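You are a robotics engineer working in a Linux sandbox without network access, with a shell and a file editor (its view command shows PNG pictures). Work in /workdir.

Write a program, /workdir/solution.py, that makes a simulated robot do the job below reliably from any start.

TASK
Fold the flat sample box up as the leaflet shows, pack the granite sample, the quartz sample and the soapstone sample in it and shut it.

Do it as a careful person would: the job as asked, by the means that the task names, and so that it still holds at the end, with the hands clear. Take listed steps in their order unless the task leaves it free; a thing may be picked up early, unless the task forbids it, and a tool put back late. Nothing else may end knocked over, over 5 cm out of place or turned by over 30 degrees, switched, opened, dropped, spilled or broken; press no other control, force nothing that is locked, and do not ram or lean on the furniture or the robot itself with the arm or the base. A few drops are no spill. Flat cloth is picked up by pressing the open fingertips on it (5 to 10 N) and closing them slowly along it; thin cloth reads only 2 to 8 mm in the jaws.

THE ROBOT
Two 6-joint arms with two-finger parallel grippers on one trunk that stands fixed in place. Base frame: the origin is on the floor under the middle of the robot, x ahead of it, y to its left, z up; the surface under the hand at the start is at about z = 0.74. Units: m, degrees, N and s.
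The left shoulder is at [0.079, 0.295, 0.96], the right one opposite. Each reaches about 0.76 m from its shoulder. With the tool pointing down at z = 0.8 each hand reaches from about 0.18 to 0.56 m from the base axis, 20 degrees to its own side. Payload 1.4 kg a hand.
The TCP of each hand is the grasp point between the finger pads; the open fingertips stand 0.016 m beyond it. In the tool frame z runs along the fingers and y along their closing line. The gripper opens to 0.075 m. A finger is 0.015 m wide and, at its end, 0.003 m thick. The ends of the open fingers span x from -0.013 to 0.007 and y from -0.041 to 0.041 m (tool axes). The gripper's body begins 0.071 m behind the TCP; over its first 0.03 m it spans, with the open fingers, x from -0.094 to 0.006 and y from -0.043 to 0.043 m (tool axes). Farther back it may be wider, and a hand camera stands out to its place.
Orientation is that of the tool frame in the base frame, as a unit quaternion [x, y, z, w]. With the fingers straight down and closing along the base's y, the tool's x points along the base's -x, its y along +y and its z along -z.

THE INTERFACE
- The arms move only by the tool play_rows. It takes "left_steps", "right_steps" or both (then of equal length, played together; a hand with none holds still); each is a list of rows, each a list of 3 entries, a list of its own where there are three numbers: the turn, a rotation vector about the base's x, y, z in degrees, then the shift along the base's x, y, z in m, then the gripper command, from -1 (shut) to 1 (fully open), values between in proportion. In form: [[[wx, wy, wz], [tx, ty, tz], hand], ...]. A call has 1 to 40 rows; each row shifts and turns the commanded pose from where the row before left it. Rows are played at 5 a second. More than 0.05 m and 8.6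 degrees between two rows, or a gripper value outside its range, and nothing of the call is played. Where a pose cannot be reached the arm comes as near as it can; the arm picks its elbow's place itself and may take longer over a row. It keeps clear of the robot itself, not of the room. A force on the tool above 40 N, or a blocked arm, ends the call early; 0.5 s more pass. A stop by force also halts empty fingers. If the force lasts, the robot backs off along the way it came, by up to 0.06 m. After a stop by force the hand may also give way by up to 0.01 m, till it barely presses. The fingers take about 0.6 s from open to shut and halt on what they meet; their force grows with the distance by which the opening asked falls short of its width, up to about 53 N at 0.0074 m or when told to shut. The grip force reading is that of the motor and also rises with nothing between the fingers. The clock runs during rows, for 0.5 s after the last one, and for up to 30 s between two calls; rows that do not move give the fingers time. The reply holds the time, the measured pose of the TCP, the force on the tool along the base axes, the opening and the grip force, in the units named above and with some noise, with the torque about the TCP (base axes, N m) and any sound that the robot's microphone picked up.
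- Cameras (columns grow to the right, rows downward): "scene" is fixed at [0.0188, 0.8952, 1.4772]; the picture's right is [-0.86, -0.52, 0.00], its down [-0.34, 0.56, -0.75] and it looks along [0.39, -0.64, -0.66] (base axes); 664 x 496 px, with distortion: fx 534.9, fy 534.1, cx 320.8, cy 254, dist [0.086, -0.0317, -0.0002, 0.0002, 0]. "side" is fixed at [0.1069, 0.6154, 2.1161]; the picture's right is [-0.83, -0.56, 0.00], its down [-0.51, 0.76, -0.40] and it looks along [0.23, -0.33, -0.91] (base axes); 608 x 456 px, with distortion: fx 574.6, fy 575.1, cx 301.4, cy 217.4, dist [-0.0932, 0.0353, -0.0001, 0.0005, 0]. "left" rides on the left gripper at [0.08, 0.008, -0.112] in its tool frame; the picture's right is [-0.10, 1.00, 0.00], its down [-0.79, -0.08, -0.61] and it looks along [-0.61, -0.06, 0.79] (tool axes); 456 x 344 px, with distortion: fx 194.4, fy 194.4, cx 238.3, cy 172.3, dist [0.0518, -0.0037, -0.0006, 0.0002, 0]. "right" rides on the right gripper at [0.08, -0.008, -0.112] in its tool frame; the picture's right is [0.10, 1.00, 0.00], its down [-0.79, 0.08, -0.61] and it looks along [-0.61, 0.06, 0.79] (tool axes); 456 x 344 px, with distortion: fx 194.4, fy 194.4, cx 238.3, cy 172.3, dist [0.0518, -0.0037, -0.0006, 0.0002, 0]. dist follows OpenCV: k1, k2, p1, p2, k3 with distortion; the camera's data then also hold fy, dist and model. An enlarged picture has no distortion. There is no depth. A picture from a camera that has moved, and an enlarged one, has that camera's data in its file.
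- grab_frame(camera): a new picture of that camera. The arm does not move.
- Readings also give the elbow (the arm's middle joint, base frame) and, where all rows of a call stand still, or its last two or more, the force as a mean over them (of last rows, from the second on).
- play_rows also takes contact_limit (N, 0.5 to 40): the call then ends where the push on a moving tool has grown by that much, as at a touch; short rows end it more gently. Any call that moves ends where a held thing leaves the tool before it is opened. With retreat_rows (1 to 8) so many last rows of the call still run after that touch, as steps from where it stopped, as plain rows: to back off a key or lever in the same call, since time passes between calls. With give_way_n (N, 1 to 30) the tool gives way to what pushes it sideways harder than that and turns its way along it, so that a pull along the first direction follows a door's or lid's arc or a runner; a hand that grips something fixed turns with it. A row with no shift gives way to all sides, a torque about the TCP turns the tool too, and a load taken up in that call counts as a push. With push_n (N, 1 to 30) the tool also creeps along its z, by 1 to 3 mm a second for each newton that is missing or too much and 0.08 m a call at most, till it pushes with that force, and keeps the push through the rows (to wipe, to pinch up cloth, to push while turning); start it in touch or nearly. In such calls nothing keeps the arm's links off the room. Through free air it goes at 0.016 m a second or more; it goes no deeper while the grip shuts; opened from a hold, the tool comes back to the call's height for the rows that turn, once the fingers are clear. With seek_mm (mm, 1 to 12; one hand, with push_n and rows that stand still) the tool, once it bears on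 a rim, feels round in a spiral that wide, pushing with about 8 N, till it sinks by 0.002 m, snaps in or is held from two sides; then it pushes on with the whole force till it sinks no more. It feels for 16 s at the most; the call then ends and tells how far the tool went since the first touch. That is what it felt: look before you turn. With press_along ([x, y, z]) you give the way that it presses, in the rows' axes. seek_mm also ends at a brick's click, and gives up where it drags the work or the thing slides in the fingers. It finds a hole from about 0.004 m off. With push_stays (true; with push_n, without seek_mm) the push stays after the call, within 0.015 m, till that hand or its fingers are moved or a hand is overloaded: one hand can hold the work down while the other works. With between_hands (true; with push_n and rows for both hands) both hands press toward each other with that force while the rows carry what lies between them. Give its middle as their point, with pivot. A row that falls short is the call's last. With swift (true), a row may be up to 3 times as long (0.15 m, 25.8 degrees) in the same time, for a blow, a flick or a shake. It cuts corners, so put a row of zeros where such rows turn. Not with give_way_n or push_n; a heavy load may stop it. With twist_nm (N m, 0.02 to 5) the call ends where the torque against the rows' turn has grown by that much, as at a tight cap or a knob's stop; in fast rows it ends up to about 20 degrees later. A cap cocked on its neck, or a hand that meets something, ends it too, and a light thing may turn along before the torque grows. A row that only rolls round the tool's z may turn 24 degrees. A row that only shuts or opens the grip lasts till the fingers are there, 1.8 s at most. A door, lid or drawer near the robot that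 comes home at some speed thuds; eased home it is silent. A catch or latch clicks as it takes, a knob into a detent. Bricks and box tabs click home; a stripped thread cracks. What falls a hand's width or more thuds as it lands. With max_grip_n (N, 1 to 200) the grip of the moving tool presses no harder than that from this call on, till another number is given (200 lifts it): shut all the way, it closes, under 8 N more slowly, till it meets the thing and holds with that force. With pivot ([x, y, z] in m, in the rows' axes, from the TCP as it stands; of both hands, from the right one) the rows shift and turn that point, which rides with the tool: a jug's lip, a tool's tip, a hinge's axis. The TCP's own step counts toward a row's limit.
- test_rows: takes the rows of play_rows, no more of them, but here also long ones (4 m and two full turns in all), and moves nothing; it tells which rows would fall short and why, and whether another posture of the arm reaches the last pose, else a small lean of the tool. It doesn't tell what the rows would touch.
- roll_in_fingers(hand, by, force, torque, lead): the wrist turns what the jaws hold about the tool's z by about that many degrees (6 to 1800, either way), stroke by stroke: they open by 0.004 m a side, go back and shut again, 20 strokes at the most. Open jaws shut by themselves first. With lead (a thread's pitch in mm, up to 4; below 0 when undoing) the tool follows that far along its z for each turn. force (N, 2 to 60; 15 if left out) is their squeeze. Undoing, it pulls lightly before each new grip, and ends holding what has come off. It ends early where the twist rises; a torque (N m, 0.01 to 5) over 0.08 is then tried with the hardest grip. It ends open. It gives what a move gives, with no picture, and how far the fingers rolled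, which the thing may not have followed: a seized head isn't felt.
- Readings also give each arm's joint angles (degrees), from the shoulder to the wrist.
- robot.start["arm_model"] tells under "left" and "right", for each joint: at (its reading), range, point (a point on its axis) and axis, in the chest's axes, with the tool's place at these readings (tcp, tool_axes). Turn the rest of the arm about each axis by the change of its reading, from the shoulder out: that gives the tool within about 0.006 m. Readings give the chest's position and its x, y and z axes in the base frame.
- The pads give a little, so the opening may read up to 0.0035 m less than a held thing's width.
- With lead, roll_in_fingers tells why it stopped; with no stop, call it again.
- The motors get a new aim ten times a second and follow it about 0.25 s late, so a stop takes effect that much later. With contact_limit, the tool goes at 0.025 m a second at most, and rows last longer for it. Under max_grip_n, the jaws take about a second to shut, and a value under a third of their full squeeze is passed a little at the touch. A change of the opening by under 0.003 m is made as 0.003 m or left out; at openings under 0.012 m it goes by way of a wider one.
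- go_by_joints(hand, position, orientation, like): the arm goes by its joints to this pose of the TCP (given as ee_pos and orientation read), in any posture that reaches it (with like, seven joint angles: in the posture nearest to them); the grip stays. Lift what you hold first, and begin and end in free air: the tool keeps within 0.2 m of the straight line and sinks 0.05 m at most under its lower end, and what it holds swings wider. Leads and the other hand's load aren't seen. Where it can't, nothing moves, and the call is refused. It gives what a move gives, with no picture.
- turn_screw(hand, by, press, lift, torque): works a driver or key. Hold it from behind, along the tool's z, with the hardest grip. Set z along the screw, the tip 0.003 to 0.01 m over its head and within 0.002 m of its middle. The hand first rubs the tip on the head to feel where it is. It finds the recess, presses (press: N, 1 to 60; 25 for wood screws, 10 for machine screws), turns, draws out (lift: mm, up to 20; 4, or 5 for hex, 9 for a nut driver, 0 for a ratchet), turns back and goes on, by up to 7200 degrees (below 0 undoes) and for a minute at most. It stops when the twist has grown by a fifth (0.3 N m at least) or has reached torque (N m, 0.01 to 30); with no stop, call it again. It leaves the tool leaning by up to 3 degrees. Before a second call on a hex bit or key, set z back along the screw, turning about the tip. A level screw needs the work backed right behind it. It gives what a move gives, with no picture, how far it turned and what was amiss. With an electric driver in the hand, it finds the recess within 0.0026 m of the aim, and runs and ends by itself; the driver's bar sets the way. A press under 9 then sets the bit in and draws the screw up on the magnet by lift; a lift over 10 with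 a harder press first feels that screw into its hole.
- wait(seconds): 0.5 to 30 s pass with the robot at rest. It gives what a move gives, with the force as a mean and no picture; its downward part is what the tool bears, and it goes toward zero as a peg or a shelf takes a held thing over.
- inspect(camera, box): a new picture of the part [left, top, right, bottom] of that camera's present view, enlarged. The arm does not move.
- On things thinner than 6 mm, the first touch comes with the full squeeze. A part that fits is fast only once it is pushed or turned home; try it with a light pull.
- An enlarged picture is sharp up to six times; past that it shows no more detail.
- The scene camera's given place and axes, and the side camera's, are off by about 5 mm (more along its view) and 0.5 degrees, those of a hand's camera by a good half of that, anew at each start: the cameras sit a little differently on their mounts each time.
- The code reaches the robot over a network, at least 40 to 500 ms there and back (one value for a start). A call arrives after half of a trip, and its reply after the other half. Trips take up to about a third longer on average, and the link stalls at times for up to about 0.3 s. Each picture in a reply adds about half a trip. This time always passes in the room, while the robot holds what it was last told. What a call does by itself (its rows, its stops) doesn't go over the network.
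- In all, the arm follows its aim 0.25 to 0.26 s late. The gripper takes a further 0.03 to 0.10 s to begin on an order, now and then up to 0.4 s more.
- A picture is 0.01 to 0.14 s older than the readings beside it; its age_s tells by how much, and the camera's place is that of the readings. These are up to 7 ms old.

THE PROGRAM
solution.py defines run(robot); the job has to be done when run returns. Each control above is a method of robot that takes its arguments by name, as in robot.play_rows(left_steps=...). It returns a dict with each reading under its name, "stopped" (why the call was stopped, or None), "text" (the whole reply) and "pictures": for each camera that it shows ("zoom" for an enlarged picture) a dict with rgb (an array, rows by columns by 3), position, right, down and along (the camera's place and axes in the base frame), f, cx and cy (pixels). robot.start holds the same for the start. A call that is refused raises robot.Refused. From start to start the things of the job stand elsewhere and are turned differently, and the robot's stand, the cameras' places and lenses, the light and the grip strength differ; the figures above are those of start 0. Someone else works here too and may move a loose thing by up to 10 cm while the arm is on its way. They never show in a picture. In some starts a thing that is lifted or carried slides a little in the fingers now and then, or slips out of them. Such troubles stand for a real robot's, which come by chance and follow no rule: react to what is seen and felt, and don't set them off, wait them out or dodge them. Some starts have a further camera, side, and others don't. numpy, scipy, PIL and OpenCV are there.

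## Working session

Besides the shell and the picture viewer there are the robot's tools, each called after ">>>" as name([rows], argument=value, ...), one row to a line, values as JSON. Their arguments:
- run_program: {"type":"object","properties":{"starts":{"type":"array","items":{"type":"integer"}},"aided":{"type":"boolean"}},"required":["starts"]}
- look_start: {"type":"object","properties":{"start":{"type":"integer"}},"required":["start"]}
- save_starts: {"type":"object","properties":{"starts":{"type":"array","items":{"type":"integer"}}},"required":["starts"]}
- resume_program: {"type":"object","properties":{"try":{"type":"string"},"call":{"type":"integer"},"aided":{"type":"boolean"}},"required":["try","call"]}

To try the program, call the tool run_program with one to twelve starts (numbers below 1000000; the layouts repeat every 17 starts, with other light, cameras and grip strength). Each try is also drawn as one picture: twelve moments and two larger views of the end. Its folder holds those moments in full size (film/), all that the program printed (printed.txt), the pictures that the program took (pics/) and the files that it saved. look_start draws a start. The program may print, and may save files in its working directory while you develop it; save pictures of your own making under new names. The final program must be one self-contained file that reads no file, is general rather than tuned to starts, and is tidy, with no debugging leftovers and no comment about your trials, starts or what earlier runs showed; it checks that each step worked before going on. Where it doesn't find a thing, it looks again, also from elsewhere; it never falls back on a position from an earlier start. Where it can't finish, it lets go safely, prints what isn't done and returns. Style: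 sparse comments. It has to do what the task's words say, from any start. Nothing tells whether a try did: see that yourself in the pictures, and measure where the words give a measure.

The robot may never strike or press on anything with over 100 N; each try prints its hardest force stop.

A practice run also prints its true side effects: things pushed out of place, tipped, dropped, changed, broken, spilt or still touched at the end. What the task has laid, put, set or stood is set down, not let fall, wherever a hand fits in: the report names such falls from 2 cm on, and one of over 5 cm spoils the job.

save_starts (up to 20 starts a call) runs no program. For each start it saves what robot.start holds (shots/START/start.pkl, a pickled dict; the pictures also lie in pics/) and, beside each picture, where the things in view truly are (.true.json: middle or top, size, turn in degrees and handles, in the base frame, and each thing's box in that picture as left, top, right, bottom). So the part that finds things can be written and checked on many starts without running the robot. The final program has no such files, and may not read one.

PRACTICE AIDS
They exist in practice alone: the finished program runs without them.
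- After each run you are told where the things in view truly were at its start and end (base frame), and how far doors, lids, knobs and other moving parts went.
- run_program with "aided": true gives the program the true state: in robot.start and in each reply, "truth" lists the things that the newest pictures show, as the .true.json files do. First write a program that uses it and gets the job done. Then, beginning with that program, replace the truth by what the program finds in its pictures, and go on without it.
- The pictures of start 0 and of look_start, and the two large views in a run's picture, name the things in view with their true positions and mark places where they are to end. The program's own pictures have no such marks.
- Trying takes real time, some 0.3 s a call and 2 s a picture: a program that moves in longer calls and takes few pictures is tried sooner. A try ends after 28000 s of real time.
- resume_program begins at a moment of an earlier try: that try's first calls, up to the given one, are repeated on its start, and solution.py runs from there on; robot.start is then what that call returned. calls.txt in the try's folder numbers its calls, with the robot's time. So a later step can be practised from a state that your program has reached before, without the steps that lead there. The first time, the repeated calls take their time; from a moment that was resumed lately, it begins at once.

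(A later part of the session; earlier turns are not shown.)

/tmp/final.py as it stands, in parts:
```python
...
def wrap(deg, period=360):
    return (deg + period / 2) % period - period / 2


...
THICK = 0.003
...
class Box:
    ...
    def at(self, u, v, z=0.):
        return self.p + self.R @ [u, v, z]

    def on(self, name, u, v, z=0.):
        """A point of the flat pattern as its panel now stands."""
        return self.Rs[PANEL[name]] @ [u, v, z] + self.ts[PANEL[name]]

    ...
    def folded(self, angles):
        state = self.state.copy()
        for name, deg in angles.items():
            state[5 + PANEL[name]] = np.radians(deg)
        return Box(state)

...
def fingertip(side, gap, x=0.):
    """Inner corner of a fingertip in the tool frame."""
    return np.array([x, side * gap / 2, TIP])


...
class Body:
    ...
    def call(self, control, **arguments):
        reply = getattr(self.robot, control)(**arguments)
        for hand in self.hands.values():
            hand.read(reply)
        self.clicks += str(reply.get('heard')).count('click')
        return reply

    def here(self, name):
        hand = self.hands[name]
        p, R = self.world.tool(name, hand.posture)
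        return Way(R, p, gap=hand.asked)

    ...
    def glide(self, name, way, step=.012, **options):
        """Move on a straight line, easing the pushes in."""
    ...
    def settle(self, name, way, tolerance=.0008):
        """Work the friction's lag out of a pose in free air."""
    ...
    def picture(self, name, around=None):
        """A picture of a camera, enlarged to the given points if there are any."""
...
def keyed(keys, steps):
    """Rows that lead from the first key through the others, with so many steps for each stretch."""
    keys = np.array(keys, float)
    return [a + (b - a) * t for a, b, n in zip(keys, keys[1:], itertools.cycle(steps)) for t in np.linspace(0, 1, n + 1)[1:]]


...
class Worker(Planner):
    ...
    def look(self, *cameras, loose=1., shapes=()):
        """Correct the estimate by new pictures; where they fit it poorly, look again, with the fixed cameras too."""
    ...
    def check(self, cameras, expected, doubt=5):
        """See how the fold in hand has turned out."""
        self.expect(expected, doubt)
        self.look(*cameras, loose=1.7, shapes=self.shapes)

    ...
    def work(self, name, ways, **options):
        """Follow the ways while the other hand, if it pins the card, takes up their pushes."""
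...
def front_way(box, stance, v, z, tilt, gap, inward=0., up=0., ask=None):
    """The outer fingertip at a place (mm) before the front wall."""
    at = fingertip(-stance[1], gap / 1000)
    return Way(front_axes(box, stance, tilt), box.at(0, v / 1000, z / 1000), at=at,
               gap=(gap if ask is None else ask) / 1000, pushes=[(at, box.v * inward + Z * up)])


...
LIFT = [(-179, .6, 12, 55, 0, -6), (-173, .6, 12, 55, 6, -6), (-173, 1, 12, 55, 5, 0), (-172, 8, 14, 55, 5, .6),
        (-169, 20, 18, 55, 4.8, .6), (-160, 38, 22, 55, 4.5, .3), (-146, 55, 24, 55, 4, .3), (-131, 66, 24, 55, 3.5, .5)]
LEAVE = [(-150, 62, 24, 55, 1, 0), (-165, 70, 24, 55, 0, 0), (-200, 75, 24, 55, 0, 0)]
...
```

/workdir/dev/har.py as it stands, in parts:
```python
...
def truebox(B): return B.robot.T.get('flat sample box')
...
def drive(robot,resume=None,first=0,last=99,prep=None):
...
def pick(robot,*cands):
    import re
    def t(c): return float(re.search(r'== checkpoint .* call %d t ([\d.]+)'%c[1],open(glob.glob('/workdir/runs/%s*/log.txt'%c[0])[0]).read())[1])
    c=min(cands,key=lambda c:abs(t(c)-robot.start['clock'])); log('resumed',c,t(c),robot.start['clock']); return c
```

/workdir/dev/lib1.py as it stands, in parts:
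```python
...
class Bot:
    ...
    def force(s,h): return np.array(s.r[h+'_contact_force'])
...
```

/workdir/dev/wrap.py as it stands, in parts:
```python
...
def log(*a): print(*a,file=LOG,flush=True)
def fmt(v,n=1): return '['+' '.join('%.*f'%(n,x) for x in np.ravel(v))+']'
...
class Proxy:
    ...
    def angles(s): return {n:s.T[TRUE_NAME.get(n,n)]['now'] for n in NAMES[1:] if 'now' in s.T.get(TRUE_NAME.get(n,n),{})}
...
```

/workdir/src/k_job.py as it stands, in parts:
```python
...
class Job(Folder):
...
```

```bash
cd /workdir && cat src/c_card.py | head -90; ls runs/106_start17824/pics | head -100 | tr '\n' ' '; cat dev/show.py
```

```text
# ---------------------------------------------------------------- the blank
# Box frame: u to the right, v toward the lid, origin under the middle of the floor panel.

THICK = 0.003


def cut_pattern():
    def both(half):
        return half + [(-u, v) for u, v in half[::-1]]
    panels = {
        'floor': ('', (0, 0), (1, 0), both([(96.2, -81.5), (96.2, 81.5)])),
        'front': ('floor', (0, -81.5), (-1, 0), both([(97.7, -125.3), (97.7, -87), (96.2, -81.5)])),
        'top': ('front', (0, -125.3), (-1, 0), both([(93.5, -131.3), (93.5, -125.3)])),
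        'inner': ('top', (0, -131.3), (-1, 0),
                  both([(35.5, -173), (38.6, -176), (68.2, -176), (71.3, -173), (90.3, -173), (93.5, -131.3)])),
        'back': ('floor', (0, 81.5), (1, 0), both([(96.2, 81.5), (96.2, 125)])),
        'lid': ('back', (0, 125), (1, 0), both([(92.4, 125), (92.4, 277)])),
        'flap': ('lid', (0, 277), (1, 0), both([(87.3, 277), (75, 311)]))}
    for name, s in SIDE.items():
        for part, parent, pivot, axis, outline in (
                ('', 'floor', (96.2, 0), (0, -s), [(96.2, -78.6), (139, -78.6), (139, 78.6), (96.2, 78.6)]),
                (' front ear', name, (118.5, -78.6), (-1, 0),
                 [(100, -134.3), (127, -134.3), (137, -115), (137, -78.6), (100, -78.6)]),
                (' back ear', name, (118.5, 78.6), (1, 0),
                 [(99.8, 78.6), (137, 78.6), (137, 108), (127, 127.7), (99.8, 127.7)]),
                (' wing', 'lid', (92.4, 205), (0, -s),
                 [(92.4, 130.8), (99.5, 132.3), (105, 135.9), (112, 143.3), (119.4, 154.5), (126.4, 168),
                  (126.4, 256), (92.4, 270)])):
            panels[name + part] = parent, (s * pivot[0], pivot[1]), axis, [(s * u, v) for u, v in outline][::s]
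    names = list(panels)
    parent, pivot, axis, outline = zip(*panels.values())
    return (names, [names.index(p) if p else -1 for p in parent], np.c_[np.array(pivot) / 1000, np.zeros(len(names))],
            np.c_[np.array(axis), np.zeros(len(names))], [np.array(o) / 1000 for o in outline])


NAMES, PARENT, PIVOT, AXIS, OUTLINE = cut_pattern()
PANEL = {name: i for i, name in enumerate(NAMES)}
EARS = [name for name in NAMES if 'ear' in name]
SLOTS = [np.array([(s * 34.5, -78), (s * 34.5, -73), (s * 71.7, -73), (s * 71.7, -78)][::s]) / 1000 for s in (1, -1)]
LOW, HIGH = (np.array([np.r_[end(o, 0), 0] for o in OUTLINE]) for end in (np.min, np.max))
CARRIED_BY = np.eye(len(NAMES))
for _i in range(1, len(NAMES)):
    CARRIED_BY[_i] += CARRIED_BY[PARENT[_i]]


def rim_pieces(length=.011):
    """Short pieces of all panel borders: panel, middle, outward normal, half length, hinge (0 for a cut edge)."""
    pieces = []
    for i, outline in enumerate(OUTLINE):
        for poly in [outline] + (SLOTS if i == 0 else []):
            for a, b in zip(poly, np.roll(poly, -1, 0)):
                span = norm(b - a)
                n, t = round(span / length), (b - a) / span
                for k in range(n):
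                    p, out = a + (b - a) * (k + .5) / n, np.array([t[1], -t[0]])
                    mates = [max(i, j) for j in range(len(NAMES)) if (PARENT[j] == i or PARENT[i] == j)
                             and inside(OUTLINE[j], (p + out * .0005)[None])[0]]
                    pieces.append((i, np.r_[p, 0], np.r_[out, 0], .4 * span / n, max(mates, default=0)))
    return [np.array(column) for column in zip(*pieces)]


def face_points(spacing=.028, inset=.005):
    """Points spread over the panels: panel and place."""
    points = []
    for i, outline in enumerate(OUTLINE):
        spans = zip(LOW[i, :2] + inset, HIGH[i, :2] - inset)
        P = grid(*[np.linspace(a, b, round((b - a) / spacing) + 1) for a, b in spans], [0])
        points += [(i, p) for p in P[inside(outline, P)]]
    return [np.array(column) for column in zip(*points)]


RIM_PANEL, RIM_POINT, RIM_NORMAL, RIM_HALF, RIM_HINGE = rim_pieces()
FACE_PANEL, FACE_POINT = face_points()


class Box:
    """The card in one state: position (3), tilt (2), yaw and the fold angles, in radians."""

    def __init__(self, state):
        self.state = np.array(state)
        self.p, self.yaw = self.state[:3], np.degrees(state[5])
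        self.R = rexp([state[3], state[4], 0]) @ rexp(Z * state[5])
        self.u, self.v, self.up = self.R.T
        self.angle = dict(zip(NAMES[1:], np.degrees(state[6:])))
        Rs, ts = [self.R], [self.p + self.up * THICK / 2]
        for i in range(1, len(NAMES)):
            R, Q = Rs[PARENT[i]], rexp(AXIS[i] * state[5 + i])
            Rs.append(R @ Q)
            ts.append(ts[PARENT[i]] + R @ (PIVOT[i] - Q @ PIVOT[i]))
        self.Rs, self.ts = np.array(Rs), np.array(ts)
000_left.json 000_left.png 000_right.json 000_right.png 000_scene.json 000_scene.png 000_side.json 000_side.png 002_right.json 002_right.png 005_left.json 005_left.png 007_left.json 007_left.png 009_left.json 009_left.png 012_left.json 012_left.png 014_left.json 014_left.png 017_left.json 017_left.png 019_right.json 019_right.png 022_right.json 022_right.png 024_zoom.json 024_zoom.png 025_zoom.json 025_zoom.png 028_left.json 028_left.png 030_left.json 030_left.png 043_left.json 043_left.png 044_zoom.json 044_zoom.png 047_left.json 047_left.png 057_left.json 057_left.png 058_zoom.json 058_zoom.png 060_left.json 060_left.png 071_left.json 071_left.png 072_zoom.json 072_zoom.png 076_left.json 076_left.png 078_left.json 078_left.png 093_left.json 093_left.png 094_zoom.json 094_zoom.png 096_left.json 096_left.png 102_left.json 102_left.png 103_zoom.json 103_zoom.png 105_left.json 105_left.png 116_left.json 116_left.png 117_zoom.json 117_zoom.png 121_left.json 121_left.png 128_left.json 128_left.png 129_zoom.json 129_zoom.png 130_zoom.json 130_zoom.png 134_right.json 134_right.png 139_left.json 139_left.png 149_left.json 149_left.png 150_zoom.json 150_zoom.png 154_left.json 154_left.png 167_left.json 167_left.png 168_zoom.json 168_zoom.png 170_left.json 170_left.png 184_left.json 184_left.png 185_zoom.json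 185_zoom.png 188_left.json 188_left.png exec(open('/workdir/dev/looks.py').read())
def overlay(v,box,scale=2):
    im=cv2.resize(v.rgb,None,fx=scale,fy=scale,interpolation=cv2.INTER_CUBIC).copy()
    m=cv2.resize(v.blind,None,fx=scale,fy=scale,interpolation=cv2.INTER_NEAREST)>0; im[m]=(im[m]*.6+np.array([0,0,90])).astype(np.uint8)
    e=Edges(v,box); off,found=e.search(2.5*e.sigma)
    for uv,h,f in zip(e.uv,e.half,found):
        cv2.line(im,tuple(((uv-h+.5)*scale*16).astype(int)),tuple(((uv+h+.5)*scale*16).astype(int)),(0,255,0) if f else (255,0,0),1,cv2.LINE_AA,4)
    return im
def sheet(ims,w=700,path='/tmp/a.png',cols=2):
    ims=[cv2.resize(i,(w,w*3//4),interpolation=cv2.INTER_AREA) for i in ims]
    while len(ims)%cols: ims.append(ims[0]*0)
    cv2.imwrite(path,np.vstack([np.hstack(ims[i:i+cols]) for i in range(0,len(ims),cols)])[...,::-1])
def truebox_of(W,a,t):
    b=W.box.folded(a); return b.placed(np.array(t['centre']),t['yaw']) if t else b
if __name__=='__main__' and len(sys.argv)>2:
    ims=[]
    for tag,W,views,shapes,a,t in looks(sys.argv[1]):
        if tag.split(':')[1] in sys.argv[2:]:
            for v in views: v.p,v.R=W.camera(v,W.x)
            ims+=[overlay(v,W.box) for v in views[:2]]
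            tr=W.trial(views,shapes); W.x,W.cov=tr[1:]
            for v in views: v.p,v.R=W.camera(v,W.x)
            ims+=[overlay(v,W.box) for v in views[:2]]; print(tag,tr[0],short(W.box.angle),'|',short(a))
    sheet(ims)
```

```bash
cd /workdir && cat mk.sh && ./mk.sh <<'E'
STRICT=True
def lift_front(self, stance):
    box = self.box
    self.glide('left', front_way(box, stance, -186, 25, 12, 55))
    self.look('left')
    box = self.box
    self.settle('left', front_way(box, stance, -180, 4, 12, 55), .001)
    keys = [LIFT[0]] * 3 + keyed(LIFT, (3, 3, 2, 2, 2, 3, 3))
    H=self.hands['left']
    for i in range(0,len(keys),3):
        self.work('left',[front_way(box, stance, *key) for key in keys[i:i+3]],pace=.008)
        w=self.here('left'); a=self.robot.angles(); tb=box.folded({n:a[n] for n in('front','top','inner')})
        t=truebox(self)
        log('  key',fmt(keys[min(i+2,len(keys)-1)],1),'corners',*[fmt((w.p+w.R@fingertip(-stance[1],H.gap,x)-box.p)@box.R*1000) for x in(-.007,.007)],'edge',fmt((tb.on('inner',0,-.173,-THICK/2)-box.p)@box.R*1000),'F',fmt(H.force@box.R),fmt([a[n] for n in('front','top','inner')]),'box',fmt((np.array(t['centre'])-box.p)@box.R*1000),'t %.1f'%self.robot.clock,'yaw %.1f'%np.degrees(np.arctan2(w.R[:,1]@box.u,abs(w.R[:,1]@box.v))),'tyaw %.1f'%wrap(t['yaw']-box.yaw))
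        if i in(3,6,9): self.picture('left'); self.picture('scene',np.array([box.at(u,v,z) for u in(-.05,.05) for v in(-.2,-.12) for z in(0,.05)]))
    self.work('left', [front_way(box, stance, *key) for key in LEAVE])
    self.hands['left'].trim *= 0
    self.check(('left', 'scene'), {'front': 27, 'top': 1, 'inner': 1})
    raise SystemExit
Job.lift_front=lift_front
def run(robot): drive(robot,pick(robot,('097_start8',188),('106_start17824',177)),3,3)
E
```

```text
#!/bin/bash
cd /workdir; (for f in src/*.py; do cat $f; echo; echo; done; cat dev/wrap.py dev/har.py -) > solution.py; python3 -m py_compile solution.py
```

>>> resume_program(try="106_start17824", call=177, aided=true)

```text
start 17824: the program ran to its end; ended at 385 s after 29 calls; force stops 0; side effects: sample box is still touched; sample box right side is still touched; picture: runs/107_start17824/film.png
truly, at the start (base frame, m): flat sample box middle [0.424, 0.182, 0.741], turned -85.0 degrees; granite sample middle [0.473, -0.099, 0.764], turned 10.0 degrees; flat sample box inside top [0.426, 0.183, 0.743], turned -85.0 degrees; quartz sample middle [0.55, -0.088, 0.764], turned 5.0 degrees; soapstone sample middle [0.627, -0.077, 0.764], turned 9.0 degrees; flat sample box wall top middle [0.297, 0.171, 0.741], turned to -0.0 degrees (shut 90.0, open 0.0); flat sample box inner wall middle [0.272, 0.168, 0.741], turned to -0.0 degrees (shut 90.0, open 0.0); flat sample box front wall middle [0.322, 0.173, 0.741], turned to -0.0 degrees (shut 90.0, open 0.0); flat sample box right front ear middle [0.33, 0.055, 0.741], turned to -0.0 degrees (shut 90.0, open 0.0); flat sample box left front ear middle [0.309, 0.29, 0.741], turned to -0.0 degrees (shut 90.0, open 0.0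); flat sample box right side middle [0.435, 0.065, 0.741], turned to 0.0 degrees (shut 90.0, open 0.0); flat sample box left side middle [0.414, 0.3, 0.741], turned to 0.0 degrees (shut 90.0, open 0.0); flat sample box back wall middle [0.527, 0.192, 0.741], turned to -0.0 degrees (shut 90.0, open 0.0); flat sample box right back ear middle [0.537, 0.075, 0.741], turned to 0.0 degrees (shut 90.0, open 0.0); flat sample box left back ear middle [0.516, 0.309, 0.741], turned to 0.0 degrees (shut 90.0, open 0.0); flat sample box lid middle [0.625, 0.201, 0.741], turned to 0.0 degrees (shut 90.0, open 0.0)
truly, at the end (base frame, m): flat sample box middle [0.384, 0.329, 0.741], turned -180.0 degrees; granite sample middle [0.473, -0.099, 0.764], turned 10.0 degrees; flat sample box inside top [0.384, 0.328, 0.743], turned -180.0 degrees; quartz sample middle [0.55, -0.088, 0.764], turned 5.0 degrees; soapstone sample middle [0.627, -0.077, 0.764], turned 9.0 degrees; flat sample box right back ear middle [0.313, 0.249, 0.762], turned to 86.6 degrees (shut 90.0, open 0.0); flat sample box right side middle [0.288, 0.328, 0.763], turned to 91.6 degrees (shut 90.0, open 0.0); flat sample box back wall middle [0.385, 0.226, 0.742], turned to 0.0 degrees (shut 90.0, open 0.0); flat sample box inner wall middle [0.383, 0.482, 0.742], turned to 0.2 degrees (shut 90.0, open 0.0); flat sample box wall top middle [0.383, 0.457, 0.742], turned to -0.0 degrees (shut 90.0, open 0.0); flat sample box front wall middle [0.383, 0.433, 0.742], turned to 0.2 degrees (shut 90.0, open 0.0); flat sample box right front ear middle [0.314, 0.408, 0.762], turned to 87.4 degrees (shut 90.0, open 0.0); flat sample box left front ear middle [0.458, 0.409, 0.768], turned to 88.3 degrees (shut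 90.0, open 0.0); flat sample box right lid wing middle [0.277, 0.124, 0.742], turned to 0.0 degrees (shut 90.0, open 0.0); flat sample box left back ear middle [0.462, 0.25, 0.768], turned to 86.9 degrees (shut 90.0, open 0.0); flat sample box lid middle [0.386, 0.128, 0.742], turned to -0.0 degrees (shut 90.0, open 0.0)
truly, parts that move: flat sample box wall top turns from 90 (shut) to 0 (open) degrees: -0 at the start, -0 to 5.9 on the way, -0 at the end; flat sample box inner wall turns from 90 (shut) to 0 (open) degrees: -0 at the start, -0 to 5.1 on the way, 0.2 at the end; flat sample box front wall turns from 90 (shut) to 0 (open) degrees: -0 at the start, -0 to 8.6 on the way, 0.2 at the end; flat sample box right front ear turns from 90 (shut) to 0 (open) degrees: -0 at the start, -15.4 to 156.2 on the way, 87.4 at the end; flat sample box left front ear turns from 90 (shut) to 0 (open) degrees: -0 at the start, -13.6 to 158 on the way, 88.3 at the end; flat sample box right side turns from 90 (shut) to 0 (open) degrees: 0 at the start, 0 to 141.7 on the way, 91.6 at the end; flat sample box left side turns from 90 (shut) to 0 (open) degrees: 0 at the start, 0 to 140.9 on the way, 77.8 at the end; flat sample box back wall turns from 90 (shut) to 0 (open) degrees: -0 at the start, -0 to -0 on the way, 0 at the end
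STRICT
```

>>> resume_program(try="097_start8", call=188, aided=true)

```text
start 8: the program ran to its end; ended at 515 s after 32 calls; force stops 0; side effects: sample box is still touched; sample box right side is still touched; picture: runs/108_start8/film.png
truly, at the start (base frame, m): flat sample box middle [0.424, 0.183, 0.741], turned -85.0 degrees; granite sample middle [0.473, -0.099, 0.764], turned 10.0 degrees; flat sample box inside top [0.426, 0.183, 0.743], turned -85.0 degrees; quartz sample middle [0.55, -0.088, 0.764], turned 5.0 degrees; soapstone sample middle [0.627, -0.077, 0.764], turned 9.0 degrees; flat sample box front wall middle [0.321, 0.173, 0.741], turned to -0.0 degrees (shut 90.0, open 0.0); flat sample box left side middle [0.413, 0.3, 0.741], turned to 0.0 degrees (shut 90.0, open 0.0); flat sample box wall top middle [0.297, 0.171, 0.741], turned to -0.0 degrees (shut 90.0, open 0.0); flat sample box left front ear middle [0.309, 0.29, 0.741], turned to -0.0 degrees (shut 90.0, open 0.0); flat sample box inner wall middle [0.272, 0.169, 0.741], turned to -0.0 degrees (shut 90.0, open 0.0); flat sample box right front ear middle [0.33, 0.055, 0.741], turned to -0.0 degrees (shut 90.0, open 0.0); flat sample box back wall middle [0.527, 0.192, 0.741], turned to -0.0 degrees (shut 90.0, open 0.0); flat sample box left back ear middle [0.516, 0.309, 0.741], turned to 0.0 degrees (shut 90.0, open 0.0); flat sample box right side middle [0.435, 0.065, 0.741], turned to 0.0 degrees (shut 90.0, open 0.0); stone sample board middle [0.55, -0.088, 0.747], turned 8.0 degrees; flat sample box right back ear middle [0.537, 0.075, 0.741], turned to 0.0 degrees (shut 90.0, open 0.0)
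truly, at the end (base frame, m): flat sample box middle [0.395, 0.303, 0.741], turned 178.0 degrees; granite sample middle [0.473, -0.099, 0.764], turned 10.0 degrees; flat sample box inside top [0.395, 0.301, 0.743], turned 178.0 degrees; quartz sample middle [0.55, -0.088, 0.764], turned 5.0 degrees; soapstone sample middle [0.627, -0.077, 0.764], turned 9.0 degrees; flat sample box right back ear middle [0.321, 0.227, 0.762], turned to 87.8 degrees (shut 90.0, open 0.0); flat sample box right side middle [0.299, 0.307, 0.763], turned to 92.1 degrees (shut 90.0, open 0.0); flat sample box back wall middle [0.391, 0.2, 0.742], turned to 0.0 degrees (shut 90.0, open 0.0); flat sample box inner wall middle [0.4, 0.451, 0.765], turned to 0.8 degrees (shut 90.0, open 0.0); flat sample box wall top middle [0.399, 0.429, 0.757], turned to 0.6 degrees (shut 90.0, open 0.0); flat sample box front wall middle [0.399, 0.405, 0.749], turned to 19.2 degrees (shut 90.0, open 0.0); flat sample box right front ear middle [0.329, 0.382, 0.762], turned to 94.7 degrees (shut 90.0, open 0.0); flat sample box left back ear middle [0.468, 0.221, 0.767], turned to 87.2 degrees (shut 90.0, open 0.0); flat sample box right lid wing middle [0.279, 0.103, 0.742], turned to 0.0 degrees (shut 90.0, open 0.0); flat sample box left front ear middle [0.471, 0.378, 0.767], turned to 90.8 degrees (shut 90.0, open 0.0); flat sample box lid middle [0.387, 0.102, 0.742], turned to -0.0 degrees (shut 90.0, open 0.0)
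truly, parts that move: flat sample box front wall turns from 90 (shut) to 0 (open) degrees: -0 at the start, -7 to 46 on the way, 19.2 at the end; flat sample box left side turns from 90 (shut) to 0 (open) degrees: 0 at the start, 0 to 142.7 on the way, 80.6 at the end; flat sample box wall top turns from 90 (shut) to 0 (open) degrees: -0 at the start, -0 to 10.6 on the way, 0.6 at the end; flat sample box left front ear turns from 90 (shut) to 0 (open) degrees: -0 at the start, -18.3 to 159.7 on the way, 90.8 at the end; flat sample box inner wall turns from 90 (shut) to 0 (open) degrees: -0 at the start, -0 to 9.2 on the way, 0.8 at the end; flat sample box right front ear turns from 90 (shut) to 0 (open) degrees: -0 at the start, -21 to 164.5 on the way, 94.7 at the end; flat sample box back wall turns from 90 (shut) to 0 (open) degrees: -0 at the start, -0.5 to 0.1 on the way, 0 at the end; flat sample box left back ear turns from 90 (shut) to 0 (open) degrees: 0 at the start, -18.2 to 152.4 on the way, 87.2 at the end
STRICT
```

```bash
cd /workdir; ./lg 107 260; ./lg 108 260
```

```text
#### 107_start17824
resumed ('106_start17824', 177) 344.3 344.4
front (10, -1) ('right', 0.055, 38, 1) 0.64
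  propped #185 tip [73 46 16] gap 55.0 sq 1 F [3 3 15] 78 91
  look #187 le 0.77  [-3 -11 -0]   
  look #189 le 0.72  [-3 -11 -1]   
  key [-179.0 0.6 12.0 55.0 0.0 -6.0] corners [-6.7 -180.9 4.2] [7.1 -180.4 1.7] edge [0.0 -173.0 0.3] F [0.6 -1.7 10.0] [0.2 0.0 -0.0] box [-2.9 -11.1 1.0] t 372.8 yaw 0.1 tyaw 0.6
  key [-173.0 0.6 12.0 55.0 6.0 -6.0] corners [-6.4 -176.4 5.1] [7.4 -175.9 2.6] edge [0.0 -173.0 0.3] F [-0.2 -8.4 6.8] [0.2 0.0 -0.0] box [-2.9 -11.1 1.0] t 374.7 yaw 0.1 tyaw 0.6
  key [-173.0 1.0 12.0 55.0 5.0 0.0] corners [-5.5 -173.9 4.4] [8.3 -173.3 2.0] edge [0.0 -173.0 0.3] F [3.6 -3.5 -0.7] [0.2 0.0 -0.0] box [-2.9 -11.1 1.0] t 376.7 yaw 0.1 tyaw 0.6
  key [-170.5 14.0 16.0 55.0 4.9 0.6] corners [-6.6 -171.3 18.6] [7.2 -170.7 16.2] edge [0.0 -171.9 15.6] F [3.5 -0.7 0.6] [6.5 3.7 3.0] box [-2.9 -11.1 1.0] t 378.0 yaw -0.3 tyaw -0.4
  key [-160.0 38.0 22.0 55.0 4.5 0.3] corners [-6.9 -164.1 38.5] [6.9 -163.3 36.2] edge [-0.0 -170.4 22.1] F [1.1 0.1 0.1] [8.6 5.9 5.1] box [-2.9 -11.1 1.0] t 380.0 yaw -0.4 tyaw -0.4
  key [-146.0 55.0 24.0 55.0 4.0 0.3] corners [-2.6 -121.5 59.8] [11.2 -120.3 58.1] edge [0.0 -173.0 0.5] F [-2.1 -2.4 -1.2] [0.2 -0.0 0.2] box [-2.9 -11.1 1.0] t 381.3 yaw 1.1 tyaw -0.4
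  key [-131.0 66.0 24.0 55.0 3.5 0.5] corners [0.8 -107.3 69.0] [14.6 -106.1 67.4] edge [0.0 -173.0 0.5] F [-2.5 -4.6 0.4] [0.2 -0.0 0.2] box [-2.9 -11.1 1.0] t 382.9 yaw 1.3 tyaw -0.4
  look #206 lesc 0.77  [-4 -10 1] 5/0 -7/-0 -5/0 sc 72 72 [0 0 0] OFF top=-7
end left=78 lfe=88 lbe=87 right=92 rfe=87 rbe=87
#### 108_start8
resumed ('097_start8', 188) 453.4 454.6
front (10, -1) ('right', 0.055, 38, 1) 0.79
  propped #196 tip [72 46 15] gap 56.3 sq 7 F [1 1 16] 81 92
  key [-179.0 0.6 12.0 55.0 0.0 -6.0] corners [-5.8 -180.3 3.9] [8.0 -179.9 1.5] edge [-0.0 -173.0 1.4] F [0.2 0.7 9.1] [0.0 0.8 1.0] box [-1.6 1.5 0.9] t 494.6 yaw -0.3 tyaw 0.5
  key [-173.0 0.6 12.0 55.0 6.0 -6.0] corners [-5.1 -175.5 4.8] [8.7 -174.9 2.4] edge [0.0 -173.0 1.3] F [-1.7 -9.0 6.1] [0.0 0.8 0.9] box [-1.6 1.5 0.9] t 497.3 yaw -0.0 tyaw 0.5
  key [-173.0 1.0 12.0 55.0 5.0 0.0] corners [-4.3 -173.0 3.9] [9.5 -172.5 1.5] edge [0.0 -173.0 1.5] F [1.7 -5.6 -0.7] [0.1 0.8 0.9] box [-1.6 1.5 0.9] t 501.0 yaw 0.2 tyaw 0.5
  key [-170.5 14.0 16.0 55.0 4.9 0.6] corners [-5.4 -170.7 17.6] [8.3 -170.1 15.3] edge [0.0 -171.9 15.6] F [2.4 -2.6 -0.0] [6.6 3.6 2.9] box [-1.7 2.5 0.9] t 504.0 yaw -0.2 tyaw 0.5
  key [-160.0 38.0 22.0 55.0 4.5 0.3] corners [-5.6 -163.2 39.4] [8.2 -162.4 37.2] edge [-0.0 -164.6 37.9] F [3.3 -0.8 -1.4] [15.8 9.6 8.3] box [-1.7 2.5 0.9] t 507.7 yaw -0.3 tyaw 0.5
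  key [-146.0 55.0 24.0 55.0 4.0 0.3] corners [-4.7 -148.9 58.6] [9.1 -148.0 56.5] edge [-0.0 -150.0 60.6] F [-0.9 -4.4 -1.1] [32.0 10.6 9.2] box [-1.7 2.5 0.9] t 509.4 yaw 0.1 tyaw 0.5
  key [-131.0 66.0 24.0 55.0 3.5 0.5] corners [-5.7 -131.7 70.5] [8.1 -130.7 68.4] edge [-0.0 -133.9 75.3] F [-2.0 -6.9 0.9] [46.0 10.4 9.1] box [-1.7 2.5 0.9] t 511.3 yaw 0.1 tyaw 0.5
end front=19 left=81 lfe=91 lbe=87 right=92 rfe=95 rbe=88
```

```bash
cd /workdir && cat > /tmp/lift_exp.py <<'E'
STRICT=True
def lift_front(self, stance0):
    H=self.hands['left']
    for N,t0,t1,skew in VARIANTS:
        stance=(stance0[0] if skew is None else skew,stance0[1])
        box = self.box
        self.glide('left', front_way(box, stance, -186, 25, t0, 55))
        self.look('left')
        box = self.box
        self.settle('left', front_way(box, stance, -180, 4, t0, 55), .001)
        T=lambda s: t0+(t1-t0)*s
        L=[(-179, .6, t0, 55, 0, -6), (-173, .6, t0, 55, N, -6), (-173, 1, t0, 55, N, 0), (-172, 8, T(.2), 55, N, .6),(-170, 20, T(.6), 55, N, .6), (-166, 30, T(1), 55, N, .3)]
        keys = [L[0]] * 3 + keyed(L, (3, 3, 2, 2, 2))
        out=[]
        for i in range(0,len(keys),3):
            self.work('left',[front_way(box, stance, *key) for key in keys[i:i+3]],pace=.008)
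            w=self.here('left'); a=self.robot.angles(); tb=box.folded({n:a[n] for n in('front','top','inner')})
            c=min(((w.p+w.R@fingertip(-stance[1],H.gap,x)-box.p)@box.R*1000 for x in(-.007,.007)),key=lambda c:c[2]); e=(tb.on('inner',0,-.173,-THICK/2)-box.p)@box.R*1000
            out.append('(%.1f %.1f | %.1f F%.0f)'%(c[1],c[2],e[2],H.force@box.v))
        self.call('wait',seconds=1); a2=self.robot.angles()
        log('N',N,'tilt',t0,t1,'skew',stance[0],*out,fmt([a[n] for n in('front','top','inner')]),fmt([a2[n] for n in('front','top','inner')]),'box',fmt((np.array(truebox(self)['centre'])-box.p)@box.R*1000))
        self.work('left', [front_way(box, stance, *key) for key in ((-175,30,t1,55,1,0),(-190,30,t1,55,0,0))])
        H.trim *= 0
    raise SystemExit
Job.lift_front=lift_front
E
(cat /tmp/lift_exp.py; cat <<'E'
VARIANTS=[(3,12,20,None),(4.5,12,20,None),(4.5,4,12,None),(4.5,12,20,0),(4.5,4,4,0),(6,12,20,None),(7.5,12,20,None),(9,12,20,None)]
def run(robot): drive(robot,('106_start17824',177),3,3)
E
) | ./mk.sh
```

```text
(no output)
```

>>> resume_program(try="106_start17824", call=177, aided=true)

```text
start 17824: the program ran to its end; ended at 486 s after 108 calls; force stops 0; side effects: sample box is still touched; sample box right side is still touched; picture: runs/109_start17824/film.png
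truly, at the start (base frame, m): flat sample box middle [0.424, 0.182, 0.741], turned -85.0 degrees; granite sample middle [0.473, -0.099, 0.764], turned 10.0 degrees; flat sample box inside top [0.426, 0.183, 0.743], turned -85.0 degrees; quartz sample middle [0.55, -0.088, 0.764], turned 5.0 degrees; soapstone sample middle [0.627, -0.077, 0.764], turned 9.0 degrees; flat sample box wall top middle [0.297, 0.171, 0.741], turned to -0.0 degrees (shut 90.0, open 0.0); flat sample box inner wall middle [0.272, 0.168, 0.741], turned to -0.0 degrees (shut 90.0, open 0.0); flat sample box front wall middle [0.322, 0.173, 0.741], turned to -0.0 degrees (shut 90.0, open 0.0); flat sample box right front ear middle [0.33, 0.055, 0.741], turned to -0.0 degrees (shut 90.0, open 0.0); flat sample box left front ear middle [0.309, 0.29, 0.741], turned to -0.0 degrees (shut 90.0, open 0.0); flat sample box right side middle [0.435, 0.065, 0.741], turned to 0.0 degrees (shut 90.0, open 0.0); flat sample box left side middle [0.414, 0.3, 0.741], turned to 0.0 degrees (shut 90.0, open 0.0); flat sample box back wall middle [0.527, 0.192, 0.741], turned to -0.0 degrees (shut 90.0, open 0.0); flat sample box right back ear middle [0.537, 0.075, 0.741], turned to 0.0 degrees (shut 90.0, open 0.0); flat sample box left back ear middle [0.516, 0.309, 0.741], turned to 0.0 degrees (shut 90.0, open 0.0); flat sample box lid middle [0.625, 0.201, 0.741], turned to 0.0 degrees (shut 90.0, open 0.0)
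truly, at the end (base frame, m): flat sample box middle [0.385, 0.329, 0.741], turned -180.0 degrees; granite sample middle [0.473, -0.099, 0.764], turned 10.0 degrees; flat sample box inside top [0.385, 0.327, 0.743], turned -180.0 degrees; quartz sample middle [0.55, -0.088, 0.764], turned 5.0 degrees; soapstone sample middle [0.627, -0.077, 0.764], turned 9.0 degrees; flat sample box right back ear middle [0.314, 0.249, 0.762], turned to 86.6 degrees (shut 90.0, open 0.0); flat sample box inner wall middle [0.384, 0.481, 0.742], turned to 0.2 degrees (shut 90.0, open 0.0); flat sample box wall top middle [0.385, 0.457, 0.742], turned to -0.0 degrees (shut 90.0, open 0.0); flat sample box right side middle [0.29, 0.328, 0.763], turned to 92.1 degrees (shut 90.0, open 0.0); flat sample box back wall middle [0.386, 0.225, 0.741], turned to 0.0 degrees (shut 90.0, open 0.0); flat sample box front wall middle [0.385, 0.432, 0.742], turned to 0.1 degrees (shut 90.0, open 0.0); flat sample box right front ear middle [0.316, 0.408, 0.762], turned to 87.4 degrees (shut 90.0, open 0.0); flat sample box left front ear middle [0.459, 0.408, 0.768], turned to 88.3 degrees (shut 90.0, open 0.0); flat sample box right lid wing middle [0.278, 0.124, 0.742], turned to 0.0 degrees (shut 90.0, open 0.0); flat sample box left back ear middle [0.463, 0.25, 0.768], turned to 86.8 degrees (shut 90.0, open 0.0); flat sample box lid middle [0.386, 0.127, 0.741], turned to -0.0 degrees (shut 90.0, open 0.0)
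truly, parts that move: flat sample box wall top turns from 90 (shut) to 0 (open) degrees: -0 at the start, -0.1 to 10.9 on the way, -0 at the end; flat sample box inner wall turns from 90 (shut) to 0 (open) degrees: -0 at the start, -0 to 9.8 on the way, 0.2 at the end; flat sample box front wall turns from 90 (shut) to 0 (open) degrees: -0 at the start, -0 to 12.2 on the way, 0.1 at the end; flat sample box right front ear turns from 90 (shut) to 0 (open) degrees: -0 at the start, -0 to 87.5 on the way, 87.4 at the end; flat sample box left front ear turns from 90 (shut) to 0 (open) degrees: -0 at the start, -0 to 88.3 on the way, 88.3 at the end; flat sample box right side turns from 90 (shut) to 0 (open) degrees: 0 at the start, 0 to 92.1 on the way, 92.1 at the end; flat sample box left side turns from 90 (shut) to 0 (open) degrees: 0 at the start, 0 to 77.8 on the way, 77.8 at the end; flat sample box back wall turns from 90 (shut) to 0 (open) degrees: -0 at the start, -0 to -0 on the way, 0 at the end
STRICT
```

```bash
cd /workdir; ./lg 109 260 | grep -v look
```

```text
#### 109_start17824
front (10, -1) ('right', 0.055, 38, 1) 0.64
  propped #185 tip [72 46 15] gap 55.4 sq 2 F [4 3 16] 78 92
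N 3 tilt 12 20 skew 10 (-180.6 1.9 | 0.3 F-1) (-180.7 2.2 | 0.3 F-7) (-173.5 1.4 | 0.2 F-4) (-171.0 13.3 | 12.0 F-1) (-151.1 30.3 | 0.9 F1) [-0.0 0.5 0.7] [-0.0 0.5 0.7] box [-2.3 -11.8 1.0]
N 4.5 tilt 12 20 skew 10 (-179.8 1.7 | 0.9 F-2) (-178.5 2.7 | 0.9 F-7) (-173.6 3.1 | 1.9 F-7) (-171.2 13.9 | 13.2 F-3) (-167.0 30.1 | 29.9 F-1) [12.2 7.6 6.4] [12.2 7.6 6.4] box [-1.7 -11.6 1.0]
N 4.5 tilt 4 12 skew 10 (-181.1 1.4 | 0.3 F-1) (-180.9 2.4 | 0.3 F-8) (-173.5 1.2 | 0.3 F-4) (-171.4 12.7 | 11.8 F-3) (-167.3 28.9 | 28.6 F-3) [11.7 7.2 6.1] [11.8 7.2 6.1] box [-3.1 -10.8 1.0]
N 4.5 tilt 12 20 skew 0 (-182.0 1.8 | 0.6 F0) (-178.5 2.6 | 0.6 F-9) (-174.1 1.9 | 0.5 F-6) (-171.7 14.0 | 13.0 F-4) (-144.7 34.6 | 0.4 F-1) [0.1 0.0 0.3] [0.1 0.0 0.3] box [-3.7 -10.9 1.0]
N 4.5 tilt 4 4 skew 0 (-179.4 1.1 | 0.4 F-2) (-176.9 2.0 | 0.4 F-7) (-173.3 1.3 | 0.4 F-5) (-172.6 13.3 | 12.4 F-5) (-168.6 29.6 | 28.7 F-6) [11.7 7.3 6.2] [11.8 7.3 6.2] box [-2.7 -10.7 1.0]
N 6 tilt 12 20 skew 10 (-180.0 1.9 | 0.4 F-2) (-175.5 2.6 | 0.4 F-8) (-174.1 1.7 | 0.4 F-4) (-171.8 14.4 | 13.0 F-5) (-167.2 30.4 | 30.0 F-3) [11.7 8.2 7.1] [11.7 8.2 7.1] box [-2.4 -11.1 1.0]
N 7.5 tilt 12 20 skew 10 (-181.3 1.8 | 0.1 F-1) (-176.2 2.9 | -0.0 F-11) (-174.6 1.9 | 0.3 F-7) (-172.1 14.3 | 13.1 F-6) (-167.6 30.7 | 30.0 F-6) [11.1 8.8 7.8] [11.1 8.8 7.8] box [-1.8 -11.1 1.0]
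N 9 tilt 12 20 skew 10 (-180.7 1.5 | 0.2 F0) (-177.2 2.9 | 0.2 F-13) (-175.0 2.0 | 0.2 F-8) (-172.9 14.2 | 12.8 F-7) (-166.8 33.4 | 32.7 F-7) [11.0 10.9 9.8] [11.0 10.9 9.8] box [-1.9 -11.3 1.0]
end left=78 lfe=88 lbe=87 right=92 rfe=87 rbe=87
```

```bash
cd /workdir && ./lg 106_start17379 220 | sed -n '/checkpoint 2/,$p' | grep -v "stone \|review" | head -90
```

```text
== checkpoint 2 fold the ears in (443s) call 194 t 385.8 | top=1 left=76 lfe=87 lbe=88 right=78 rfe=85 rbe=88
bench [0.371 0.366 -180.000] 0.58 cost 0.45 
drag left ('right', 0, 0, -1) 3 3 [0.012 0.013 0.552]
front (15, -1) ('right', 0.055, 50, 1) 0.51
  propped #214 tip [68 42 19] gap 55.2 sq 0 F [4 3 12] 76 90
  lifted #229 tip [-1 -108 79] gap 55.4 sq 1 F [-2 -5 -0] 44 10 8
  squeezed #270 tip [0 -72 44] gap 9.9 sq 45 F [4 2 24] 91 100 45
   settle #273 lock_front [0.8 -6.2 21.7]
TROUBLE the left hand has come down on something
   at #273 front=88 top=98 inner=59 left=90 lfe=90 lbe=88 right=92 rfe=90 rbe=88
  look #302 rileleleleleleririscsi 0.66  [-2 -2 0] 54/53 45/57 40/27 sc 273 502 [50 45 45] OFF top=-12 inner=13
front (15, -1) ('right', 0.045, 50, 1) 0.58
   settle #307 prop_wall [1.8 0.9 7.6]
  propped #312 tip [70 34 20] gap 55.2 sq 1 F [1 -2 12] 81 88
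  squeezed #339 tip [4 -70 36] gap 20.0 sq 46 F [5 2 18] 91 11 124
  squeezed #347 tip [2 -78 5] gap 8.5 sq 55 F [0 3 0] 90 64 116
  drawn #349 tip [-1 -79 6] gap 9.0 sq 14 F [0 -0 28] 90 64 115
  drawn #357 tip [-3 -80 11] gap 9.2 sq 21 F [1 1 28] 90 65 115
  drawn #362 tip [-4 -80 13] gap 9.2 sq 23 F [1 1 31] 90 65 115
  drawn #367 tip [-5 -80 8] gap 9.2 sq 12 F [-1 -0 27] 90 66 114
  look #372 lesc 0.62  [-3 -3 0] 51/53 53/36 56/73 sc 29 124 [50 58 58] OFF top=17 inner=-17 right=-9
   relax #376 right [-1.6 -0.4 1.2 0.3 -0.2 -0.2]
TROUBLE the front wall does not stay locked
   at #378 front=53 top=36 inner=73 left=81 lfe=86 lbe=87 right=80 rfe=85 rbe=88
  look #404 rileleleleleleririscsi 0.72  [-2 -2 0] 51/53 50/36 60/73 sc 417 419 [50 58 58] OFF top=13 inner=-13 right=-8
bench [0.371 0.366 -180.000] 0.58 cost 0.49 
drag left ('left', 0, 0, 1) 2 2 [0.008 -0.003 0.258]
front (15, -1) ('right', 0.045, 50, 1) 0.55
  propped #424 tip [70 31 20] gap 55.2 sq 0 F [1 -1 13] 81 90
  squeezed #449 tip [1 -75 45] gap 16.3 sq 55 F [7 2 23] 90 -8 130
   settle #452 lock_front [1.6 -0.4 6.1]
  squeezed #457 tip [-0 -79 6] gap 8.5 sq 52 F [1 5 -4] 91 57 122
  drawn #459 tip [-3 -80 8] gap 9.0 sq 14 F [-2 -3 27] 91 60 119
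  drawn #467 tip [-3 -80 7] gap 9.2 sq 8 F [-1 -1 27] 91 60 119
  drawn #474 tip [-4 -79 10] gap 9.2 sq 10 F [-2 -1 25] 91 60 119
  drawn #479 tip [-2 -79 8] gap 9.2 sq 10 F [0 -0 27] 91 60 120
  look #484 lesc 0.63  [-3 0 -0] 51/53 44/19 49/75 sc 58 124 [50 45 45] OFF top=25 inner=-26 right=-8
TROUBLE the front wall does not stay locked
   at #490 front=53 top=19 inner=75 left=81 lfe=87 lbe=87 right=80 rfe=85 rbe=88
  look #516 rileleleleleleririscsi 0.71  [-2 -1 -0] 50/53 40/19 55/75 sc 398 404 [50 45 45] OFF top=22 inner=-20 right=-7
bench [0.395 0.366 -180.000] 0.40 cost 0.49 
drag left ('left', 0, 0, 1) 2 2 [-0.020 0.002 -0.366]
bench [0.395 0.366 -180.000] 0.40 cost 0.49 
front (15, -1) ('right', 0.055, 50, 1) 0.38
  propped #536 tip [70 40 20] gap 54.7 sq 1 F [-0 -5 12] 80 90
  squeezed #562 tip [2 -67 40] gap 29.4 sq 55 F [6 2 18] 91 -14 128
TROUBLE the inner wall does not come down
   at #562 front=91 top=-14 inner=128 left=92 lfe=112 lbe=87 right=89 rfe=104 rbe=88
   relax #570 right [-1.5 1.3 0.7 0.5 -1.1 -0.9]
   #573 play_rows   {'heard': 'thud, thud'}
   #573 SOUND heard: thud, thud
locate 0.01 ['0.03']
locate 0.03 ['0.18', '0.12']
  look #591 rileleleleleleririscsi 0.18 NO [498 -13 -72] 90/46 88/9 92/95 sc 177 205 [20 58 58] OFF front=44 top=79 left=9 right=10
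TROUBLE the box is not to be found
   at #591 front=46 top=9 inner=95 back=3 lid=3 flap=2 left=81 lfe=83 lbe=87 right=80 rfe=85 rbe=88
locate 0.05 ['0.04']
locate 0.05 ['0.20', '0.14']
  look #615 rileleleleleleririscsi 0.20 NO [498 -13 -72] 90/46 88/9 92/95 sc -59 -58 [90 20 20] OFF front=44 top=79 left=9 right=10
TROUBLE the box is not to be found
   at #615 front=46 top=9 inner=95 back=3 lid=3 flap=2 left=81 lfe=83 lbe=87 right=80 rfe=85 rbe=88
GAVE UP the box is not to be found
end front=46 top=9 inner=95 back=3 lid=3 flap=2 left=81 lfe=83 lbe=87 right=80 rfe=85 rbe=88
```

```bash
cd /workdir && ./lg 106_start2042 220 | sed -n '/checkpoint 2/,$p' | grep -v "stone \|review" | head -42
```

```text
== checkpoint 2 fold the ears in (450s) call 209 t 400.9 | top=1 left=76 lfe=88 lbe=89 right=82 rfe=86 rbe=89
bench [0.371 0.366 -180.000] 0.55 cost 0.27 
drag left ('right', 0, 0, 1) 2 2 [0.009 -0.002 -0.131]
front (15, -1) ('right', 0.045, 50, 1) 0.55
   settle #224 prop_wall [0.6 4.7 7.0]
  propped #229 tip [70 34 20] gap 55.4 sq 0 F [4 3 13] 76 90
  lifted #244 tip [1 -106 79] gap 55.4 sq 2 F [-3 -5 -0] 46 10 8
  squeezed #285 tip [-3 -73 32] gap 13.5 sq 57 F [6 4 18] 88 98 60
   settle #288 lock_front [3.2 -5.6 10.8]
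  squeezed #293 tip [-3 -71 15] gap 16.7 sq 45 F [4 5 25] 88 85 79
   #295 play_rows STOP stopped in row 2 (left hand): the force on the tool passed its limit at 50 N {}
    F #295 work lock_front ask [-0 -0 -0] read [-1 -0 1] off [-3 2 -13] q [-26 33 116 23 80 -28] l lag 0mm 0deg q[0 0 0 0 0 0]
    F #295 work lock_front ask [-0 -0 17] read [1 2 1] off [-2 4 -1] q [64 77 42 12 70 -16] r lag 0mm 0deg q[0 0 0 0 0 0]
TROUBLE the left hand met too much resistance
   at #295 front=89 top=71 inner=103 left=89 lfe=90 lbe=89 right=92 rfe=90 rbe=89
   #306 play_rows   {'heard': 'thud'}
   #306 SOUND heard: thud
locate 0.03 ['0.06']
locate 0.06 ['0.15', '0.72']
  look #324 rileleleleleleririscsi 0.72  [0 0 0] 52/51 56/56 58/56 sc 83 118 [50 58 58] 
bench [0.371 0.366 -180.000] 0.57 cost 0.27 
drag left ('left', 0, 0, 1) 14 14 [-0.132 0.156 64.120]
bench [0.371 0.366 -180.000] 0.58 cost 0.27 
front (15, -1) ('right', 0.045, 50, 1) 0.58
  propped #344 tip [70 32 21] gap 55.1 sq 1 F [2 4 13] 80 90
  squeezed #368 tip [-1 -77 48] gap 15.7 sq 57 F [7 1 26] 86 -2 120
   settle #371 lock_front [1.7 2.4 38.8]
TROUBLE the left hand has come down on something
   at #371 front=85 top=20 inner=102 flap=1 left=92 lfe=105 lbe=88 right=91 rfe=89 rbe=89
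  look #400 rileleleleleleririscsi 0.68  [-1 0 -0] 51/53 45/24 52/72 sc 158 333 [50 45 45] OFF top=21 inner=-20
bench [0.371 0.366 -180.000] 0.57 cost 0.27 
front (15, -1) ('right', 0.045, 50, 1) 0.58
  propped #407 tip [68 28 23] gap 55.1 sq 0 F [3 3 13] 80 91
  squeezed #432 tip [1 -66 40] gap 29.7 sq 57 F [6 2 21] 91 -14 127
TROUBLE the inner wall does not come down
   at #432 front=91 top=-14 inner=127 flap=1 left=92 lfe=113 lbe=88 right=90 rfe=107 rbe=89
   #437 play_rows STOP stopped in row 8 (left hand): the held thing left the tool {'heard': 'thud'}
   #437 SOUND heard: thud
   let go: the left hand was stopped on its way
locate 0.03 ['0.71']
  look #462 rileleleleleleririscsi 0.71  [-1 0 -0] 40/42 41/8 45/75 sc 87 237 [50 32 32] OFF top=33 inner=-30
bench [0.395 0.366 -180.000] 0.40 cost 0.28 
```

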